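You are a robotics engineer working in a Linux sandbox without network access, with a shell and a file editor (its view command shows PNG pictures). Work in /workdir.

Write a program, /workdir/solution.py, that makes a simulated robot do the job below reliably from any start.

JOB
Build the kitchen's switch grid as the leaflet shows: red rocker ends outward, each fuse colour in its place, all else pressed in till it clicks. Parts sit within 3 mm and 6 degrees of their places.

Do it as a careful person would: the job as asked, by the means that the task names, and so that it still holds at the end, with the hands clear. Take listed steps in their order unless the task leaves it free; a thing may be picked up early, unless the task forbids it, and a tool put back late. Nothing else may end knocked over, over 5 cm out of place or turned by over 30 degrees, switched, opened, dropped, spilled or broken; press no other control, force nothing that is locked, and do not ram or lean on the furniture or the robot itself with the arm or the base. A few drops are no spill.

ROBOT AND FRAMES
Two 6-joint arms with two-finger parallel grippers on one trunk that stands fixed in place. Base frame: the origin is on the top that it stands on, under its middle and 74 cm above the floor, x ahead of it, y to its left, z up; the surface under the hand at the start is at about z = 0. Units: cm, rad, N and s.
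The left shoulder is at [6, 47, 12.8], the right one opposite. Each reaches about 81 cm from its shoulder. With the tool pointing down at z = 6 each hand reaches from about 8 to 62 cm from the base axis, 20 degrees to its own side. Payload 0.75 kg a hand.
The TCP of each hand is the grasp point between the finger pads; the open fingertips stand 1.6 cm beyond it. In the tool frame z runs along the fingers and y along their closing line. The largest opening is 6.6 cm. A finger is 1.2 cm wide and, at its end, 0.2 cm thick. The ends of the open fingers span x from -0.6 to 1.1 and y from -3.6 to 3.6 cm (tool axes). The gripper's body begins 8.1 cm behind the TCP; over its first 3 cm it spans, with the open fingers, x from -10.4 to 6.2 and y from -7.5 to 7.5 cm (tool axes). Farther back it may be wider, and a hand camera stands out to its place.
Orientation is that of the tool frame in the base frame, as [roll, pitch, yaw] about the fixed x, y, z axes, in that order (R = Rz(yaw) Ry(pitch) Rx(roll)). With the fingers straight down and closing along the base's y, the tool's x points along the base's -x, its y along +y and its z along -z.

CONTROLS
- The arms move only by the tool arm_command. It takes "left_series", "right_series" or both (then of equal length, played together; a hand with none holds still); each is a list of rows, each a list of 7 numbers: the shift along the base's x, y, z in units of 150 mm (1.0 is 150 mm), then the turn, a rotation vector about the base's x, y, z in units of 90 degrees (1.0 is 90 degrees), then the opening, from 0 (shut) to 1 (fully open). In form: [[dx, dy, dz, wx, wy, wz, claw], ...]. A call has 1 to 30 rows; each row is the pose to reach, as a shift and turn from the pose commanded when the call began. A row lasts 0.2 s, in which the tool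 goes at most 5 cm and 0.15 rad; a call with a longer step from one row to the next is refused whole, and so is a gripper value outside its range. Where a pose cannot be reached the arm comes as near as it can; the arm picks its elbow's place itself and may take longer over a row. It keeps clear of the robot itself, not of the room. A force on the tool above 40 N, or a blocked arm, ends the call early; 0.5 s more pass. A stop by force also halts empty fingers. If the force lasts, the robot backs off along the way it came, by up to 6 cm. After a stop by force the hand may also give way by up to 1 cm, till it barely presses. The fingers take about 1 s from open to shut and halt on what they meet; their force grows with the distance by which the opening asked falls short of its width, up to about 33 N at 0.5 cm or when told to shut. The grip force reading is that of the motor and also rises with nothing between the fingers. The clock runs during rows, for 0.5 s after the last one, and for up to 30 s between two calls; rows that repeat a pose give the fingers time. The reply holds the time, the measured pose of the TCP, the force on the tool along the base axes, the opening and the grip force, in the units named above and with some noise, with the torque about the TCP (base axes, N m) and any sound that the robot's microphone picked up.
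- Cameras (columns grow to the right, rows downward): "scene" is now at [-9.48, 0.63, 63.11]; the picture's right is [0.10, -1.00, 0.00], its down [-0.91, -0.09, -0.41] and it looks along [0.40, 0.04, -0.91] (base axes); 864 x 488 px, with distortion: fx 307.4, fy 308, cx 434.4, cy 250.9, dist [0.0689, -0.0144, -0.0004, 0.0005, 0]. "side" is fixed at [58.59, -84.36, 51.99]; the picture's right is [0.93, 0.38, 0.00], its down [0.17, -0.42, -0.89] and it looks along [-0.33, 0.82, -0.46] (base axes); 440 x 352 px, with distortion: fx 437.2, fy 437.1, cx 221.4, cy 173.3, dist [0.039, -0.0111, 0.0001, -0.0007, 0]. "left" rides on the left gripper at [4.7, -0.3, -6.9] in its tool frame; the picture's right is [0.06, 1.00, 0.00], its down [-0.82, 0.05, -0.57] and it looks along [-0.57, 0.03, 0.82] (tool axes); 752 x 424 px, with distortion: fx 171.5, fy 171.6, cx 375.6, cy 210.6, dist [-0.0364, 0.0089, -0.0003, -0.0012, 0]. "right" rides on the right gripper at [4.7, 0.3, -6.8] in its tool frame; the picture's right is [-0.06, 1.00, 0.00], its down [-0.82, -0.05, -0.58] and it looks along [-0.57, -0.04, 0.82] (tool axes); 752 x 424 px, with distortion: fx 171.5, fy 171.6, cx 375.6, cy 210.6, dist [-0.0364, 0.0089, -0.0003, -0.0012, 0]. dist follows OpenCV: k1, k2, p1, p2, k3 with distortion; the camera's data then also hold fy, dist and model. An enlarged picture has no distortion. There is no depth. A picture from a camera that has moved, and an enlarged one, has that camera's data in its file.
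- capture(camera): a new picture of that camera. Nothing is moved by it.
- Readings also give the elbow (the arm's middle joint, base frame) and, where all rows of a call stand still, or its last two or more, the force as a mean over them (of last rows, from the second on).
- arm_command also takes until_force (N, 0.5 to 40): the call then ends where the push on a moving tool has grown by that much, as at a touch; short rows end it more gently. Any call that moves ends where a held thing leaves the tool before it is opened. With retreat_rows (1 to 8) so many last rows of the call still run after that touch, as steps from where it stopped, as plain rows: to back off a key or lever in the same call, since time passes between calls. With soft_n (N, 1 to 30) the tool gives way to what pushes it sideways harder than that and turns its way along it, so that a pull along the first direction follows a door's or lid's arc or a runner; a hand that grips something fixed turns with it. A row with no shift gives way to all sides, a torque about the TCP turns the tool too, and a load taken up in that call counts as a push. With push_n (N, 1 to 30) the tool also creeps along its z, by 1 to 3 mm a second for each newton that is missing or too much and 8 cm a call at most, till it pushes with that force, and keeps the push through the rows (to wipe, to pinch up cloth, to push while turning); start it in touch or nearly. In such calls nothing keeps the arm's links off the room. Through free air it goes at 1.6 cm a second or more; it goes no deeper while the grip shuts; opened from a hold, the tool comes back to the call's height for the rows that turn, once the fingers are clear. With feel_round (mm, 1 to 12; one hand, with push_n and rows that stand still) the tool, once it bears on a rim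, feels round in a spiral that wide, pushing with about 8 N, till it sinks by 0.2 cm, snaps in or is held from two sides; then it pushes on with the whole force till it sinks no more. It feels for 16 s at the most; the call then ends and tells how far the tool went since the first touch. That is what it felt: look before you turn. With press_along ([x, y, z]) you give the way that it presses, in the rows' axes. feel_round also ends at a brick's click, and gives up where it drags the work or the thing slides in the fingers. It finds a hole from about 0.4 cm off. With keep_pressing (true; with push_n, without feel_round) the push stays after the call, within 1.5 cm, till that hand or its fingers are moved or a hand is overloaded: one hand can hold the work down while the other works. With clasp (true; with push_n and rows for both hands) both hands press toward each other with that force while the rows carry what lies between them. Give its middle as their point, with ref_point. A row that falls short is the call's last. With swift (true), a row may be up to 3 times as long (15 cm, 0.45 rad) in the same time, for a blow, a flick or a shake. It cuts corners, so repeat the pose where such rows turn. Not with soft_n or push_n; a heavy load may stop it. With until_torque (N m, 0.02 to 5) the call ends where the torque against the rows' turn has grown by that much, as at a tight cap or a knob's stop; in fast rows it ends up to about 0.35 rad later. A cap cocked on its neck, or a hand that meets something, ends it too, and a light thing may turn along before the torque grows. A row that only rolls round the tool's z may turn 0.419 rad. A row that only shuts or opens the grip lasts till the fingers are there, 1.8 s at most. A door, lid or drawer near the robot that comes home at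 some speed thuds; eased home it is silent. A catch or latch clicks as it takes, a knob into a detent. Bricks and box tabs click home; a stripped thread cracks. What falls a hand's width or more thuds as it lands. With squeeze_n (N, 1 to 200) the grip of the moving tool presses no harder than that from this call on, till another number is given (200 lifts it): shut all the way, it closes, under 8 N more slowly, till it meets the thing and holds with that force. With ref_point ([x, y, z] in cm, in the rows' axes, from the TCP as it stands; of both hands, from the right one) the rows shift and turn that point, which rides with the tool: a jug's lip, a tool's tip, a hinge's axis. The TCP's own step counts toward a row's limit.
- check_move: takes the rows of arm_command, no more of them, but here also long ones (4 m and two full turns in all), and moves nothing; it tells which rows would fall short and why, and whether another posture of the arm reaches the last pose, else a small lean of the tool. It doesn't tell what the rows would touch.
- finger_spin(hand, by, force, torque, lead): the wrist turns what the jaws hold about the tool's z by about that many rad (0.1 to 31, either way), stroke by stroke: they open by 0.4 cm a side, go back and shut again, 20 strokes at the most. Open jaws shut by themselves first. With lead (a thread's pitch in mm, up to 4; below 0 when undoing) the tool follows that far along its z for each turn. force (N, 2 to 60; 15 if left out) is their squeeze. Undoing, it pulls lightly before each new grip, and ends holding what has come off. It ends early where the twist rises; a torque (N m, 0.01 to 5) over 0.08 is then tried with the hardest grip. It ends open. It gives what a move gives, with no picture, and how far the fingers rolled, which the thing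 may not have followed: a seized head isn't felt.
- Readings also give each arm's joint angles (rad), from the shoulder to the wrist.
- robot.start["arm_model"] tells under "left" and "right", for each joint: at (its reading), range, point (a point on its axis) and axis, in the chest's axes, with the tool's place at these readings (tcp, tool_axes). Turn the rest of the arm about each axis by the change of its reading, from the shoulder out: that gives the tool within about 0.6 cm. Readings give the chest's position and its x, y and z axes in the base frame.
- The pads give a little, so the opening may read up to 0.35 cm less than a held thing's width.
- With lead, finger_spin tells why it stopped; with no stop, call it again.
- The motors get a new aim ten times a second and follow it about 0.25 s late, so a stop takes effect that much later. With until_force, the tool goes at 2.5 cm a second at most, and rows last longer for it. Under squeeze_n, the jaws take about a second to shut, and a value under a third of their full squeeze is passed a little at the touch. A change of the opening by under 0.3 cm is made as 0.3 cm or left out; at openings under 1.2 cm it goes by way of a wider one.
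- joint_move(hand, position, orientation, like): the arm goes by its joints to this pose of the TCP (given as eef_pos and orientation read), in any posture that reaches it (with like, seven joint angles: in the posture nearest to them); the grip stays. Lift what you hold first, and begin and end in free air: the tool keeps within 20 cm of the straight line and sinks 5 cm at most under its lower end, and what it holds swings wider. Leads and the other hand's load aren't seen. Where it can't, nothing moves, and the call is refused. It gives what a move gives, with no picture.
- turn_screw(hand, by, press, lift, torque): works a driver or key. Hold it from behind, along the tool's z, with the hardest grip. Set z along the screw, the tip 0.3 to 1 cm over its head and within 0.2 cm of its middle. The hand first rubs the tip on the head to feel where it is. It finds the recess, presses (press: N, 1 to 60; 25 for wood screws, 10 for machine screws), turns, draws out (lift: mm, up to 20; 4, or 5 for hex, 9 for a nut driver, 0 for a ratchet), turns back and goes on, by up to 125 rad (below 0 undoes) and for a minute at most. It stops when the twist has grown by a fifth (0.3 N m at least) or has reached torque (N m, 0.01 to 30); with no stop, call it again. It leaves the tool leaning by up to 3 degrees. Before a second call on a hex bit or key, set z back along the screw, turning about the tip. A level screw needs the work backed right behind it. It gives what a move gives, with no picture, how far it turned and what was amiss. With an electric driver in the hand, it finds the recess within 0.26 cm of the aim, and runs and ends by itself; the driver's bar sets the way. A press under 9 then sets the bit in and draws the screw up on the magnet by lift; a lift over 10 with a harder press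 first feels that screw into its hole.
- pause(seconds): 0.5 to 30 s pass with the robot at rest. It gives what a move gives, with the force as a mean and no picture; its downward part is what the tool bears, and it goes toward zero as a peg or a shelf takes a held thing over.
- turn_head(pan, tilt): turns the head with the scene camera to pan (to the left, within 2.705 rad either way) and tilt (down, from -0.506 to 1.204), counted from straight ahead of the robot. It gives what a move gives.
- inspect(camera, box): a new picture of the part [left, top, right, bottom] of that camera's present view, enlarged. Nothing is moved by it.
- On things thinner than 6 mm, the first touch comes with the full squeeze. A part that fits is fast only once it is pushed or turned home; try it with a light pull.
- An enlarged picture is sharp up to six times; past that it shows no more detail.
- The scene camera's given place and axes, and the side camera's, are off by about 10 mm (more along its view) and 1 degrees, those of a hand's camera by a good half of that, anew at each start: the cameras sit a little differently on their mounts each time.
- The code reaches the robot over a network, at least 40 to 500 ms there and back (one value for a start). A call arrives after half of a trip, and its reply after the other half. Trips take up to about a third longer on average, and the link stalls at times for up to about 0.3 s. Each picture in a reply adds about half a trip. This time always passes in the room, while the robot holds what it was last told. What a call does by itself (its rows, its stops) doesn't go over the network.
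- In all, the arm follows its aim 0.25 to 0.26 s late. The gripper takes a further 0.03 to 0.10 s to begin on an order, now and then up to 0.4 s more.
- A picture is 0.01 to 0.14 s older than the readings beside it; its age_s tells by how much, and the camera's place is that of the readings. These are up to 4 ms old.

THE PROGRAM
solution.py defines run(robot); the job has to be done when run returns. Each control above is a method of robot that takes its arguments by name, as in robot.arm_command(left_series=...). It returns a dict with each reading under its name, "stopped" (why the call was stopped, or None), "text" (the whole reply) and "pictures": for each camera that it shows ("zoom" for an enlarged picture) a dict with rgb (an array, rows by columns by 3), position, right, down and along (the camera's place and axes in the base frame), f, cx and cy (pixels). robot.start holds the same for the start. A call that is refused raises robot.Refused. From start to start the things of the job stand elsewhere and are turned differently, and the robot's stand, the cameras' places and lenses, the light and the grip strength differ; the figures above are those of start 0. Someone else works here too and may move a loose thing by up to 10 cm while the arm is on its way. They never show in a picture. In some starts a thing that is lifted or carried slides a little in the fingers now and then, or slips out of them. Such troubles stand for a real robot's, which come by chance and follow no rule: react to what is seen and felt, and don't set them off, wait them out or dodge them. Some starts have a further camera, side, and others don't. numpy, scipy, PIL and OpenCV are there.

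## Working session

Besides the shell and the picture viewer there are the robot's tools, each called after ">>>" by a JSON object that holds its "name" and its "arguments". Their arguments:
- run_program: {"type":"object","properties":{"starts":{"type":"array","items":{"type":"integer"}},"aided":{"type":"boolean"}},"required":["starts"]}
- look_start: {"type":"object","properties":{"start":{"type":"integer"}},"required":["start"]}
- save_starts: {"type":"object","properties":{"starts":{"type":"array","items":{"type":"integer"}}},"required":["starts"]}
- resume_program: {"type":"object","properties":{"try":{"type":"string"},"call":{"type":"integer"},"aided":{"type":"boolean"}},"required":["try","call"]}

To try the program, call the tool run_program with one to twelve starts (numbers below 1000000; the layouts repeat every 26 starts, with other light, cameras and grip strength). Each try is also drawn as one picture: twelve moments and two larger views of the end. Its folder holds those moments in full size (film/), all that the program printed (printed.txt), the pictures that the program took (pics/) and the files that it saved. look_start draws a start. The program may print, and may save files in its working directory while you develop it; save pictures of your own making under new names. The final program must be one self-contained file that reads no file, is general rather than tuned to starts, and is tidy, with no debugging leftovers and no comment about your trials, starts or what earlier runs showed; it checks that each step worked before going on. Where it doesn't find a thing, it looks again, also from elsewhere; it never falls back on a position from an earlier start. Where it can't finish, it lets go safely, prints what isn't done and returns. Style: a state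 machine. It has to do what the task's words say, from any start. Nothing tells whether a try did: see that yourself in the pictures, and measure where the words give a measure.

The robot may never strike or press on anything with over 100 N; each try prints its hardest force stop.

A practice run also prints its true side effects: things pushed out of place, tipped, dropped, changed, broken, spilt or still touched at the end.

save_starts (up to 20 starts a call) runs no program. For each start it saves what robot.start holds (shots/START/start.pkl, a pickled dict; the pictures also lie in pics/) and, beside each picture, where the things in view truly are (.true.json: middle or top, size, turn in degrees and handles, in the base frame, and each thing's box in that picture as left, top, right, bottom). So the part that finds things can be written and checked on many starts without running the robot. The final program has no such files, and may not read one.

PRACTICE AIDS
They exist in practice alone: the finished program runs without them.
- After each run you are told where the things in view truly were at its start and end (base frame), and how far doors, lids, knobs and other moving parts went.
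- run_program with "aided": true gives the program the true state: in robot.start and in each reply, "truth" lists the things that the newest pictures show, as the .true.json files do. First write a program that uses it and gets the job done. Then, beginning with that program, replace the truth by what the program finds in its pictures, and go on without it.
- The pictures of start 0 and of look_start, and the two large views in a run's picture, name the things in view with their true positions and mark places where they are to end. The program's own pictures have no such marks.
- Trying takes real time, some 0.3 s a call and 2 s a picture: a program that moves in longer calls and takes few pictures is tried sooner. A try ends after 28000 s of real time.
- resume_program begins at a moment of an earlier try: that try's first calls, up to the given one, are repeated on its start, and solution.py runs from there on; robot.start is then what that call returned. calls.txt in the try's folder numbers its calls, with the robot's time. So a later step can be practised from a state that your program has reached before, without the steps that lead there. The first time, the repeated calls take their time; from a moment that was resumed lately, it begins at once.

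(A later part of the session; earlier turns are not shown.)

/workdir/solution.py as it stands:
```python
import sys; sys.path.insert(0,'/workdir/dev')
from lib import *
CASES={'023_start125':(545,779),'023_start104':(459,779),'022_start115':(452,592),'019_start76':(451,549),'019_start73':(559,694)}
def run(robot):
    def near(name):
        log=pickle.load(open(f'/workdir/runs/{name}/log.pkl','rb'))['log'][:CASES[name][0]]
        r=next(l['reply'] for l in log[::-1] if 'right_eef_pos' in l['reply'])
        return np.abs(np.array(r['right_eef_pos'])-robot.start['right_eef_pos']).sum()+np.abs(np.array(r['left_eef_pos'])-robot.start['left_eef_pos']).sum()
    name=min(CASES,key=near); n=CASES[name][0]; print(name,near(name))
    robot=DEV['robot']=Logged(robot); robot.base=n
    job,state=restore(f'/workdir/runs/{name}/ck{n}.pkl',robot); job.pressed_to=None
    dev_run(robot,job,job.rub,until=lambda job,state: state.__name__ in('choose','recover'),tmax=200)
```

```bash
cd /workdir; cat src/i_job.py
```

```text
# ---------------------------------------------------------------- the job

HOUSING_PLAY = np.diag([0.3, 0.3, 0.02, 0.002, 0.002, 0.02]) ** 2
IN_FINGERS = np.array([0.2, 0.07, 0.2, 0.02, 0.04, 0.02])     # how far a part may sit from where it was gripped
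SLIDES = [*(pose(way * axis) for axis in (EX, EZ) for way in (-0.35, 0.35)),
          *(turn(EY, angle) for angle in (-0.35, -0.15, 0.15, 0.35))]
DARINGS = (0.0, 0.5, 1.0)
AROUND = np.array([0, 0.7, -0.7, 1.5, -1.5, 2.3, -2.3, 3.1])
DITHERS = 0.12 * np.array([[0 * way, way, -way] for way in (0 * EX, EX, EY)])


class Job:
    """A state machine: each state is a method that does one step, checks it and returns the next state."""

    def __init__(self, robot):
        self.robot = robot
        self.arms = [Arm(robot, hand) for hand in ('left', 'right')]
        self.world = World(robot, self.arms)
        self.plan = self.lost_at = self.gripped = self.pressed_to = None
        self.after_trouble, self.visits = self.begin, collections.Counter()

    def step(self, state):
        """Runs a state and returns the next one, or None where too many have passed without a part going home."""
        self.visits[state.__name__] += 1
        if self.visits[state.__name__] > 30 or self.visits[self.after_trouble.__name__] > 16:
            return None
        try:
            return state()
        except Exception as trouble:
            print(f'{state.__name__}: {trouble}')
            dev_trouble(trouble)  # dev
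            return self.after_trouble

    # ------------------------------------------------------------ helpers

    @property
    def arm(self):
        return self.plan.arm

    def tip_for(self, height=0.0):
        """The pose of the tips that has the held part this high over its goal."""
        return raised(self.plan.goal, height) @ inv(self.arm.held.T)

    def place_of_foot(self):
        """How far the held part's foot is from where it is to end."""
        foot = (0, 0, self.arm.held.shape.low[2])
        return apply(self.arm.tip @ self.arm.held.T, foot) - apply(self.plan.goal, foot)

    def travel(self, arm, goal, opening=None):
        for other in self.arms:
            if other is not arm:
                self.park(other)
        way = way_to(arm, self.world.relief(), goal)
        if opening is not None:
            arm.claw = min(opening / arm.FULL_OPENING, 1.0)
        try:
            arm.move(*way, pace=arm.CARRYING if arm.held else arm.FAST)
        except Trouble:
            self.world.fumbles.append(goal)
            raise

    def park(self, arm):
        rest = pointing_down(24, 45 * arm.side, 24)
        if gap(arm.tip, rest)[0] > 4:
            arm.move(*(way_to(arm, self.world.relief(), rest) if self.world.stands else [rest]), pace=arm.FAST)

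    def look(self, arm, point, zoom=1.8):
        view = arm.look(apply(inv(arm.tip), point), zoom)
        self.world.orient(arm, view, self.world.landmarks())
        return view

    def look_at(self, arm, part):
        return self.look(arm, part.middle, 1.3 if part.kind in World.LARGE else 1.8)

    def still_holds(self):
        """Tells whether the part is between the fingers, and notes where it fell if not."""
        arm, held = self.arm, self.arm.held
        if arm.width < 0.6:
            arm.held, self.lost_at = None, arm.tip[:3, 3]
            if held.kind in World.LARGE:
                T = arm.tip @ held.T
                self.world.add(Thing(held.kind, level(*T[:2, 3], 2.5, heading(T))))
        return arm.held is not None

    def check_hold(self, view):
        """Measures how the part sits in the fingers, and tells whether that is as planned."""
        arm, held, grip = self.arm, self.arm.held, self.plan.grip
        if not self.still_holds():
            raise Trouble(f'the {held.kind} has slipped out')
        view.riders, others = arm.in_view()[:1], [*self.world.landmarks(), *self.world.loose]
        axes = np.kron(np.eye(2), arm.tip[:3, :3])
        give = axes @ np.diag(IN_FINGERS ** -2) @ axes.T

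        def fitted(T):
            return Fit([view], [(held.shape, arm.tip @ T)], arm.tip @ T, others, (9, 6, 3, 2), give, 500)

        fit = fitted(self.gripped)
        first = fit.support  # dev
        if fit.support < 0.45 or gap(fit.T, arm.tip @ self.gripped)[1] > 0.04:
            slid = max((fitted(slide @ self.gripped) for slide in SLIDES), key=lambda f: f.support * f.count)
            if slid.support * slid.count > (1.25 * fit.support + 0.03) * fit.count:
                fit = fitted(inv(arm.tip) @ slid.T)
                self.gripped = inv(arm.tip) @ fit.T
        print('    hold sup %.2f (%.2f) n %d' % (fit.support, first, fit.count), (offset(inv(arm.tip) @ fit.T, held.T) * (10, 10, 10, 57, 57, 57)).round(1))  # dev
        dev_picture(view, [(held.shape, fit.T), *self.world.landmarks()], (), 'hold')  # dev
        seen = fit.support > (0.1 if held.kind in FUSES else 0.19)
        if seen:
            arm.held = Thing(held.kind, inv(arm.tip) @ fit.T, held.sure)
        if seen and len(kin_of(held.kind)) > 1 and not held.sure:
            sighting = Sighting([view], held.kind, fit.T, others, 0.2, 4 * give)
            known = identified([view], self.world.possible(held.kind), sighting, others, Thing(held.kind, fit.T))
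            if known.kind != held.kind or gap(known.T, fit.T)[1] > 1:
                self.gripped = inv(arm.tip) @ known.T
                arm.held = Thing(known.kind, self.gripped)
            arm.held.sure = known.sure
        distance, angle = gap(inv(arm.held.T), grip.T)
        if seen and arm.held.kind == held.kind and distance < 0.55 and angle < 0.2:
            return True
        self.plan.grip = grip.changed(inv(arm.held.T), seen and inv(arm.held.T)[2, 2] < -0.75)
        return False

    def sight_seat(self, view):
        """Corrects the goal by the housing as this view shows it, and tells whether it does."""
        world, plan = self.world, self.plan
        if plan.seat.kind == 'plate' and self.arm.held:
            view.white = SHADED
        elif plan.seat.kind in World.LARGE:
            world.orient(self.arm, view, [thing for thing in world.large.values() if not world.on_housing(thing)])
        motion = world.orient(self.arm, view, [world.housing, *world.seated()], HOUSING_PLAY)
        if motion is not None:
            T = motion @ world.housing.T
            print('    housing', (offset(T, world.housing.T) * (10, 10, 10, 57, 57, 57)).round(1))  # dev
            plan.goal, world.housing.T = plan.seat.nearest(T, plan.goal), level(*T[:2, 3], 0, heading(T))
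        return motion is not None

    def seat_view(self, height):
        """A view of the point this high over the goal, wide enough to show the housing too."""
        point, kind = apply(inv(self.arm.tip), raised(self.plan.goal, height)[:3, 3]), self.plan.seat.kind
        return self.arm.look(point, 1.3 if kind in ('grommet', *World.LARGE) else 1.8)

    def peck(self, shift):
        """Lowers the part lightly onto its seat, and tells whether it enters."""
        arm, seat = self.arm, self.plan.seat
        for deeper in (0.5, 0.95):
            arm.move(shifted(self.tip_for(seat.depth - deeper), shift), force=-2.0 * EZ, pace=arm.SLOW)
            *aside, height = self.place_of_foot()
            print('    peck', deeper, (self.place_of_foot() * 10 - (0, 0, 10 * seat.depth)).round(1), arm.force)  # dev
            if height < max(seat.depth - 0.5, seat.depth / 2):
                return True
            if arm.force[2] > 6 and np.hypot(*aside) > 0.12:
                break
        return False

    def push(self, goal, most):
        """Pushes straight down at a pose of the tips, harder and harder, till something clicks or goes amiss."""
        arm, force, more = self.arm, 0.0, 7.0
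        with contextlib.suppress(Trouble):
            while not arm.clicked and more > 1.5 and force < most:
                force += more
                arm.move(goal, force=-force * EZ, pace=arm.SLOW)
                print('    push %d' % force, (offset(arm.tip, goal) * (10, 10, 10, 57, 57, 57)).round(1), arm.force, arm.width)  # dev
                *aside, height = offset(arm.tip, goal)[:3]
                if np.hypot(*aside) > 0.45 or not -0.5 < height < self.plan.seat.play + (0.3 if force > 10 else 0.7):
                    break
                more = min(7.0, (most - np.linalg.norm(arm.force)) / 1.4)

    def poise(self, height):
        """Brings the shut fingers over a part that is this high over its goal; returns the pose in which they touch it."""
        plan, arm, kind = self.plan, self.arm, self.plan.seat.kind
        point = {'switch': (0, -1.45, BEZEL_TOP), 'holder': (0, 1.08, BEZEL_TOP)}.get(kind, (0, 0, SHAPES[kind].high[2]))
        point = apply(plan.goal, point) + height * EZ
        half_turns = np.round((heading(arm.tip @ pose(R=DOWN)) - heading(plan.goal)) / np.pi)
        yaws = heading(plan.goal) + np.pi * (half_turns + np.arange(2))
        _, goal = easiest([arm], self.world.relief(plan.part), point + 2.6 * EZ, (0,), yaws, 0.0)
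        goal = pose(point, (arm.tip if goal is None else goal)[:3, :3])
        goal = raised(goal, 0.5 * abs(goal[2, 0]))
        self.travel(arm, raised(goal, 3.2), 0.0)
        arm.settle(raised(goal, 1.3), 0.2)
        return goal

    def let_go(self, T, sure=True):
        """Leaves the part at this pose: opens the fingers as wide as there is room for, and draws them out.

        The plate can cock between fingers that are only just open, so they open further once they clear the rockers."""
        arm, held = self.arm, self.arm.held
        relief = self.world.relief()
        if held.kind in World.LARGE:
            relief = Relief([(held.shape, arm.tip @ held.T)], relief.heights)
        openings = [round(min(arm.width + room, 6.6), 1) for room in (2.4, 1.6, 1.1, 0.7)]
        free = [opening for opening in openings if headroom(relief, arm.tip, finger_points(opening), 0.125) > -0.05]
        opening, away = (free + openings[-1:])[0], raised(backed(arm.tip, 1.0), 2.2)
        arm.held, self.plan.part = None, Thing(held.kind, T, sure)
        self.visits['press'] = self.visits['rub'] = 0
        self.plan.part.failures = int(self.visits['insert'] > 0)
        self.world.add(self.plan.part)
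        arm.move(arm.tip, arm.tip, opening, raised(arm.tip, 0.9) if held.kind == 'plate' else away, touching=True)
        if held.kind == 'plate':
            arm.move(openings[0], away, touching=True)

    def lower(self):
        """Brings the held part down to its goal on the table, and leaves it there."""
        plan, arm = self.plan, self.arm
        arm.move(self.tip_for(0.6))
        arm.move(self.tip_for(), force=-1.5 * EZ, pace=arm.SLOW)
        print('    down', (offset(arm.tip, self.tip_for()) * (10, 10, 10, 57, 57, 57)).round(1), arm.force)  # dev
        self.let_go(pose((*(arm.tip @ arm.held.T)[:2, 3], plan.goal[2, 3]), plan.goal[:3, :3]), arm.held.sure)

    def fill_seat(self):
        self.world.remove(self.plan.part)
        self.world.fill(self.plan.seat)
        self.visits.clear()
        return self.choose

    # ------------------------------------------------------------ states: getting ready

    def begin(self):
        """Clears the view and maps the table; each new try is made with the head turned otherwise."""
        for arm in self.arms:
            self.park(arm)
        self.robot.turn_head(pan=0.08 * (self.visits['begin'] // 2) * (-1) ** self.visits['begin'], tilt=1.0)
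        self.world.map_table()
        self.world.map_surroundings()
        self.world.survey()
        self.after_trouble = self.calibrate
        return self.calibrate

    def calibrate(self):
        """Measures, from a few poses over the table, where each hand's camera and fingers truly are."""
        for arm in self.arms[::-1]:
            views, shift = [], 2.0 * (self.visits['calibrate'] - 1)
            for x, y, yaw, slant in ((26, 27, -0.3, 0), (24, 20, -1.8, 0.35), (24, 22, 0.7, -0.45), (21, 14, -0.6, 0)):
                self.travel(arm, pointing_down(x, (y + shift) * arm.side, 15, yaw * arm.side, slant), arm.FULL_OPENING)
                views.append(arm.look((0, 0, 4), 1.5))
            arm.find_fingers(views)
            oriented = 0
            for view in views:
                arm.calibration.travelled(1.5)
                oriented += self.world.orient(arm, view, self.world.landmarks()) is not None
            if oriented < 2:
                raise Trouble(f'the {arm.hand} camera does not show the boards')
        self.after_trouble = self.recover
        return self.choose

    # ------------------------------------------------------------ states: fetching a part

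    def choose(self):
        """Picks the part to go on with, first one that lies on the housing, and plans its way."""
        world = self.world
        if not world.open_seats():
            return None
        parts = world.candidates()
        if not parts:
            return self.search
        for group, daring in itertools.product((list(filter(world.on_housing, world.loose)), parts), DARINGS):
            self.plan = None
            for part in group:
                if world.on_housing(part) and part.looks < 2:
                    self.plan = Plan(0, None, part, None, part.T)
                    return self.look_closer
                if not self.plan or self.plan.cost > EASY:
                    self.plan = cheapest([self.plan, Planner(world, self.arms, part, daring).best()])
            if self.plan:
                return self.approach
        part = parts[self.visits['look_closer'] % len(parts)]
        self.plan, part.failures = Plan(0, None, part, None, part.T), max(part.failures, 1)
        return self.look_closer

    def look_closer(self):
        """Looks at a part from above, and from further sides till the views leave no doubt of it."""
        world, arm, part, grip, views = self.world, self.arm, self.plan.part, self.plan.grip, []
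        yaw = heading(part.T @ grip.T @ pose(R=DOWN)) if grip else 0.4 * self.visits['look_closer']
        part.looks = 0
        while len(views) <= world.doubts(part) or not world.examine(views, part):
            if len(views) == 3 or (part.failures > 3 and part in world.loose):
                self.lost_at = part.middle
                world.misses.append(part.middle)
                world.loose = [other for other in world.loose if other is not part]
                raise Trouble(f'the {part.kind} is not where it was')
            arm, tip = easiest([arm] if arm else self.arms, world.relief(), part.middle, (5, 7.5, 10), yaw + AROUND, 6.6, views)
            if not arm:
                part.looks = 2
                break
            self.travel(arm, tip, 6.6)
            views.append(self.look_at(arm, part))
        seat = world.seat_of(part)
        if not (seat and arm and self.visits['press'] < 2):
            return self.rethink(part, None)
        self.plan, arm.clicked = Plan(0, arm, part, None, seat.nearest(world.housing.T, part.T), seat), False
        return self.fill_seat() if seat.kind in FUSES else self.press

    def rethink(self, part, hovering):
        """Plans anew for a part that has been looked at, and returns the state to go on with."""
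        if part not in self.world.candidates() and not self.world.on_housing(part):
            return self.choose
        plans = (Planner(self.world, self.arms, part, daring).best(hovering) for daring in DARINGS)
        self.plan = next(filter(None, plans), None)
        return self.approach if self.plan else self.choose

    def approach(self):
        """Hovers over the part, takes a close look at it and adapts the plan to that."""
        plan, arm, part = self.plan, self.arm, self.plan.part
        dev_plan(plan)  # dev
        if part.looks < (2 if self.world.doubts(part) else sights(part.T @ plan.grip.T, HOVER)[2] < STEEP):
            return self.look_closer
        self.travel(arm, backed(part.T @ plan.grip.T, HOVER), plan.grip.opening)
        kind, before = part.kind, part.T
        if not self.world.examine([self.look_at(arm, part)], part) and part.looks < 2:
            part.failures += 1
        if self.world.doubts(part) and part.looks < 2:
            return self.look_closer
        distance, angle = gap(part.T, before)
        if part.kind == kind and distance < 0.35 and angle < 0.1:
            return self.grasp
        if self.rethink(part, arm) == self.choose:
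            return self.choose
        goal = part.T @ self.plan.grip.T
        if not hovers_at(self.arm, goal):
            if self.visits['approach'] < 4 * (self.visits['grasp'] + 1):
                return self.approach
            self.travel(self.arm, backed(goal, HOVER), self.plan.grip.opening)
        dev_plan(self.plan)  # dev
        return self.grasp

    def grasp(self):
        """Takes the part, and checks by the opening that it is held as meant."""
        plan, arm, part, grip = self.plan, self.arm, self.plan.part, self.plan.grip
        goal, width = part.T @ grip.T, None
        self.world.fumbles.append(goal)
        part.looks, part.failures = 0, part.failures + 1
        arm.move(grip.opening, backed(goal, HOVER - 0.8))
        arm.move(backed(goal, OVERSHOOT))
        print('    landed', (offset(inv(goal) @ arm.tip, np.eye(4)) * (10, 10, 10, 57, 57, 57)).round(1), arm.force)  # dev
        for _ in range(2):
            aside, across, deeper = apply(inv(goal), arm.tip[:3, 3])
            blocked = deeper < -0.5 and arm.force[2] > 5
            if not blocked and max(abs(aside) / 0.25, abs(across) / 0.35, -deeper / 0.18, deeper / 0.25) > 1:
                arm.correct(backed(goal, OVERSHOOT * (deeper > 0)))
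                print('    again ', (offset(inv(goal) @ arm.tip, np.eye(4)) * (10, 10, 10, 57, 57, 57)).round(1), arm.force)  # dev
        if apply(inv(goal), arm.tip[:3, 3])[2] > -0.4:
            if arm.force[2] > 10:
                arm.move(raised(arm.tip, 0.05), touching=True)
                print('    eased ', (offset(inv(goal) @ arm.tip, np.eye(4)) * (10, 10, 10, 57, 57, 57)).round(1), arm.force)  # dev
            arm.move(0.0, hold=1)
            width = arm.width
            print('    width %.2f of %.2f' % (arm.width, grip.width), (offset(inv(goal) @ arm.tip, np.eye(4)) * (10, 10, 10, 57, 57, 57)).round(1))  # dev
        if width is None or not (0.7 if grip.rough else grip.width - 0.4) < width < grip.width + 0.3:
            part.sure = False
            arm.move(grip.opening, backed(arm.tip, HOVER), touching=True)
            return self.choose
        self.world.fumbles.pop()
        self.world.remove(part)
        self.gripped = shifted(inv(grip.T), offset(inv(arm.tip) @ part.T, inv(grip.T))[:3] * (1, 0, 1))
        arm.held = Thing(part.kind, self.gripped, part.sure)
        self.visits['replan'] = self.visits['line_up'] = self.visits['insert'] = 0
        return self.line_up if plan.seat else self.set_down

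    def replan(self):
        """Finds a new way for the part that is in the hand; if there is none, it goes back where it was."""
        arm, grip, part = self.arm, self.plan.grip, Thing(self.arm.held.kind, self.plan.part.T)
        plans = (Planner(self.world, self.arms, part, daring).onward(arm, grip) for daring in DARINGS)
        self.plan = next(filter(None, plans), Plan(0, arm, part, grip, part.T))
        dev_plan(self.plan)  # dev
        return self.line_up if self.plan.seat else self.set_down

    def set_down(self):
        """Puts the part on the table, to take it again in a better way."""
        self.travel(self.arm, self.tip_for(2.5))
        if not self.check_hold(self.look(self.arm, self.arm.tip[:3, 3], 1.6)) and self.visits['replan'] < 2:
            return self.replan
        self.lower()
        return self.choose

    # ------------------------------------------------------------ states: putting a part in

    def line_up(self):
        """Brings the part to just over its seat, stage by stage and by sight."""
        plan, arm, seat = self.plan, self.arm, self.plan.seat
        if self.visits['line_up'] > 6:
            plan.grip = plan.grip.changed(inv(arm.held.T), False)
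            return self.replan
        large, stages = seat.kind in World.LARGE, list(seat.stages)
        if large:
            self.travel(arm, beside(arm, self.world.relief(), self.tip_for(stages[0])))
            if not self.sight_seat(arm.look((0, 0, 0), 1.0)):
                raise Trouble('the housing is not where it was')
            arm.move(self.tip_for(stages[0]))
        else:
            self.travel(arm, self.tip_for(stages[0]))
        for looks in range(len(stages) + 3):
            view = self.seat_view(seat.depth)
            if not self.sight_seat(view) and not large and (looks == 0 or seat.kind != 'grommet'):
                raise Trouble('the housing is not where it was')
            if not self.check_hold(view):
                return self.replan
            print('    over', (offset(arm.tip @ arm.held.T, raised(plan.goal, stages[0])) * (10, 10, 10, 57, 57, 57)).round(1))  # dev
            in_line = np.hypot(*self.place_of_foot()[:2]) < 0.3 and gap(arm.tip, self.tip_for())[1] < (0.02 if large else 0.04)
            if in_line and len(stages) == 1:
                break
            if len(stages) > 1 and (in_line or not large or looks > 1):
                stages.pop(0)
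            arm.move(self.tip_for(stages[0]))
        return self.lay_plate if seat.kind == 'plate' else self.insert

    def insert(self):
        """Lowers the part into its seat; where it lands on the rim, it is lifted and aimed again."""
        arm, seat, bias = self.arm, self.plan.seat, np.zeros(3)
        arm.clicked = False
        dithers = DITHERS[(self.visits['insert'] - 1) % len(DITHERS)]
        for dither, coming in zip(dithers, np.roll(dithers, -1, 0)):
            if self.peck(bias + dither):
                return self.push_home
            bias -= 0.5 * (self.place_of_foot() - dither) * (1, 1, 0)
            arm.move(shifted(self.tip_for(seat.stages[-1]), bias + coming))
        if self.visits['insert'] > 2:
            arm.feel_round(4, 8)
            print('    felt', (self.place_of_foot() * 10 - (0, 0, 10 * seat.depth)).round(1), arm.force)  # dev
            if self.place_of_foot()[2] < max(seat.depth - 0.5, seat.depth / 2):
                return self.push_home
            arm.move(raised(arm.tip, 1.0), touching=True)
        return self.line_up

    def push_home(self):
        """Pushes the part in with the fingers that hold it; only the fuse carriers go in without a click."""
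        arm, seat = self.arm, self.plan.seat
        self.push(self.tip_for(), 7 if seat.kind in FUSES else 37)
        height = self.place_of_foot()[2]
        if not -0.45 < height < seat.play and not (arm.clicked and height < 1.0):
            arm.move(raised(arm.tip, max(seat.depth + 0.6 - height, 0.5)), touching=True)
            return self.line_up
        self.let_go(self.plan.goal)
        return self.fill_seat() if arm.clicked else self.check_seat

    def lay_plate(self):
        """The fingers reach through the plate's windows, so it is only started on the bezels and then let fall."""
        arm, seat, bias = self.arm, self.plan.seat, np.zeros(3)
        arm.clicked = False
        for again in (True, True, False):
            arm.move(shifted(self.tip_for(seat.depth - 0.45), bias), force=-2.0 * EZ, pace=arm.SLOW)
            print('    peck', (offset(arm.tip @ arm.held.T, raised(self.plan.goal, seat.depth)) * (10, 10, 10, 57, 57, 57)).round(1), arm.force)  # dev
            miss = self.place_of_foot() * (1, 1, 0)
            if not again or np.linalg.norm(miss) < 0.13:
                break
            bias -= 0.5 * miss
            arm.move(shifted(self.tip_for(seat.stages[-1] + 0.2), bias))
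        self.let_go(raised(self.plan.goal, 0.2))
        return self.check_seat

    def check_seat(self):
        """Looks whether a part that has not clicked is in its seat, and if so how it is to go on."""
        plan, seat, world = self.plan, self.plan.seat, self.world
        view = self.seat_view(0)
        self.sight_seat(view)
        others, spread = [thing for thing in world.landmarks() if thing is not plan.part], (0.2, 0.2, 0.3, 0.04, 0.04, 0.04)
        part = finest(Sighting([view], seat.kind, raised(plan.goal, height), others, 0.3, spread) for height in (0.1, 0.5, 0.9))
        print('    seat sup %.2f q%.2f' % (part.fit.support, part.quality), (offset(part.T, plan.goal) * (10, 10, 10, 57, 57, 57)).round(1))  # dev
        dev_picture(view, [part], others, 'seat')  # dev
        seen = part.cover.share(FUSES[seat.kind]) > 0.35 if seat.kind in FUSES else part.fit.support > 0.2
        if not seen:
            self.lost_at = plan.goal[:3, 3]
            raise Trouble(f'the {seat.kind} is not to be seen in its seat')
        plan.part.T, plan.part.looks, presses = part.T, 0, self.visits['press']
        if seat.kind == 'plate' and self.visits['rub'] < 2 and seat.takes(world.housing.T, raised(part.T, -seat.depth)):
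            return self.rub
        if not seat.takes(world.housing.T, part.T):
            return self.choose
        if seat.kind in FUSES:
            return self.fill_seat()
        if presses == 0 or (presses == 1 and self.pressed_to < seat.play + 0.3):
            return self.press
        if max(self.pressed_to, part.T[2, 3] - plan.goal[2, 3]) > 0.25:
            return self.choose
        print(f'the {seat.kind} is pressed flush, but has not been heard to click')
        return self.fill_seat()

    def rub(self):
        """Rubs the plate, which has stayed on the bezels, round with the shut fingers till it sinks over them."""
        arm, goal = self.arm, self.poise(self.plan.part.T[2, 3] - self.plan.goal[2, 3])
        arm.move(goal, force=-2.0 * EZ, pace=arm.SLOW)
        print('    touch', (offset(arm.tip, goal) * (10, 10, 10, 57, 57, 57)).round(1), arm.force)  # dev
        arm.feel_round(4, 8)
        print('    felt', (offset(arm.tip, goal) * (10, 10, 10, 57, 57, 57)).round(1), arm.force)  # dev
        arm.move(raised(arm.tip, 3.0), 4.0, touching=True)
        return self.check_seat

    def press(self):
        """Presses the part home with the shut fingers, the second time as hard as the arm allows."""
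        arm, goal = self.arm, self.poise(0.0)
        self.push(goal, 37 if self.visits['press'] < 2 else 48)
        self.pressed_to = arm.tip[2, 3] - goal[2, 3]
        arm.move(raised(arm.tip, 3.0), 4.0, touching=True)
        return self.fill_seat() if arm.clicked else self.check_seat

    # ------------------------------------------------------------ states: after trouble, and at the end

    def recover(self):
        """Takes the hands out of the way and looks at everything again."""
        for arm in self.arms:
            if arm.tip[2, 3] < 12:
                arm.move(*([] if arm.held else [min(arm.width + 0.8, 6.6)]), raised(arm.tip, 3.5), touching=True)
            if arm.held:
                arm.move(0.0, hold=1)
                self.still_holds()
            self.park(arm)
        hidden = not self.world.follow(self.world.housing)
        for thing in self.world.parts_of(('frame', 'plate')) + [self.world.housing] * hidden:
            if not self.world.follow(thing):
                print(f'the {thing.kind} is not to be seen')
        if any(arm.held for arm in self.arms):
            return self.replan
        self.world.survey()
        return self.choose if self.world.complete() else self.search

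    def search(self):
        """Looks for parts that are missing: on the housing, where one was lost, and then by hand all over the table."""
        world, housing, relief = self.world, self.world.housing.T[:2, 3], self.world.relief()
        kinds, views = kin_of(world.open_seats()[0].kind), []
        places = [housing, housing + (12, 0), *((x, y) for y in (18, -18, 36, -36, 0) for x in (40, 18))]
        if self.lost_at is not None:
            places.insert(0, self.lost_at[:2])
            world.adopt(world.parts_in(world.scene_view(world.housing.middle, 1350), kinds, housing, (12, 12), True))
        for place in places:
            if world.complete():
                break
            point = np.r_[place, min(relief.at(np.array(place), 2.0), RIM)]
            arm, tip = easiest(self.arms, relief, point, (12, 9), self.visits['search'] - 1 + AROUND, 6.6, views[-1:])
            if arm:
                self.travel(arm, tip, 6.6)
                views.append(self.look(arm, point, 1.7))
                world.adopt(world.parts_in(views[-1], kinds, place, (12, 12), True))
        self.lost_at = None
        if world.candidates():
            return self.choose
        world.misses, world.loose = [], []
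        raise Trouble(f'no {world.open_seats()[0].kind} is to be found')

    def finish(self):
        """Puts back what is still in a hand, takes the hands away and tells what is not done."""
        for arm in self.arms:
                if arm.held:
                    self.plan.goal = self.plan.part.T
                    self.travel(arm, self.tip_for(2.5))
                    self.lower()
                self.park(arm)
        missing = [seat.kind for seat in self.world.seats(False)]
        print('not in place: ' + ', '.join(missing) if missing else 'the switch grid is built')


def run(robot):
    cv2.setNumThreads(1)
    job = Job(robot)
    state = job.begin
    while state:
        state = job.step(state)
    job.finish()
```

```bash
cd /workdir; rm -rf dev/src028; cp -r src dev/src028; cat dev/full.py | head -60; cp dev/full.py solution.py
```

```text
import sys; sys.path.insert(0,'/workdir/dev')
from lib import *
def run(robot):
    robot=DEV['robot']=Logged(robot); dev_run(robot,tmax=1200)
```

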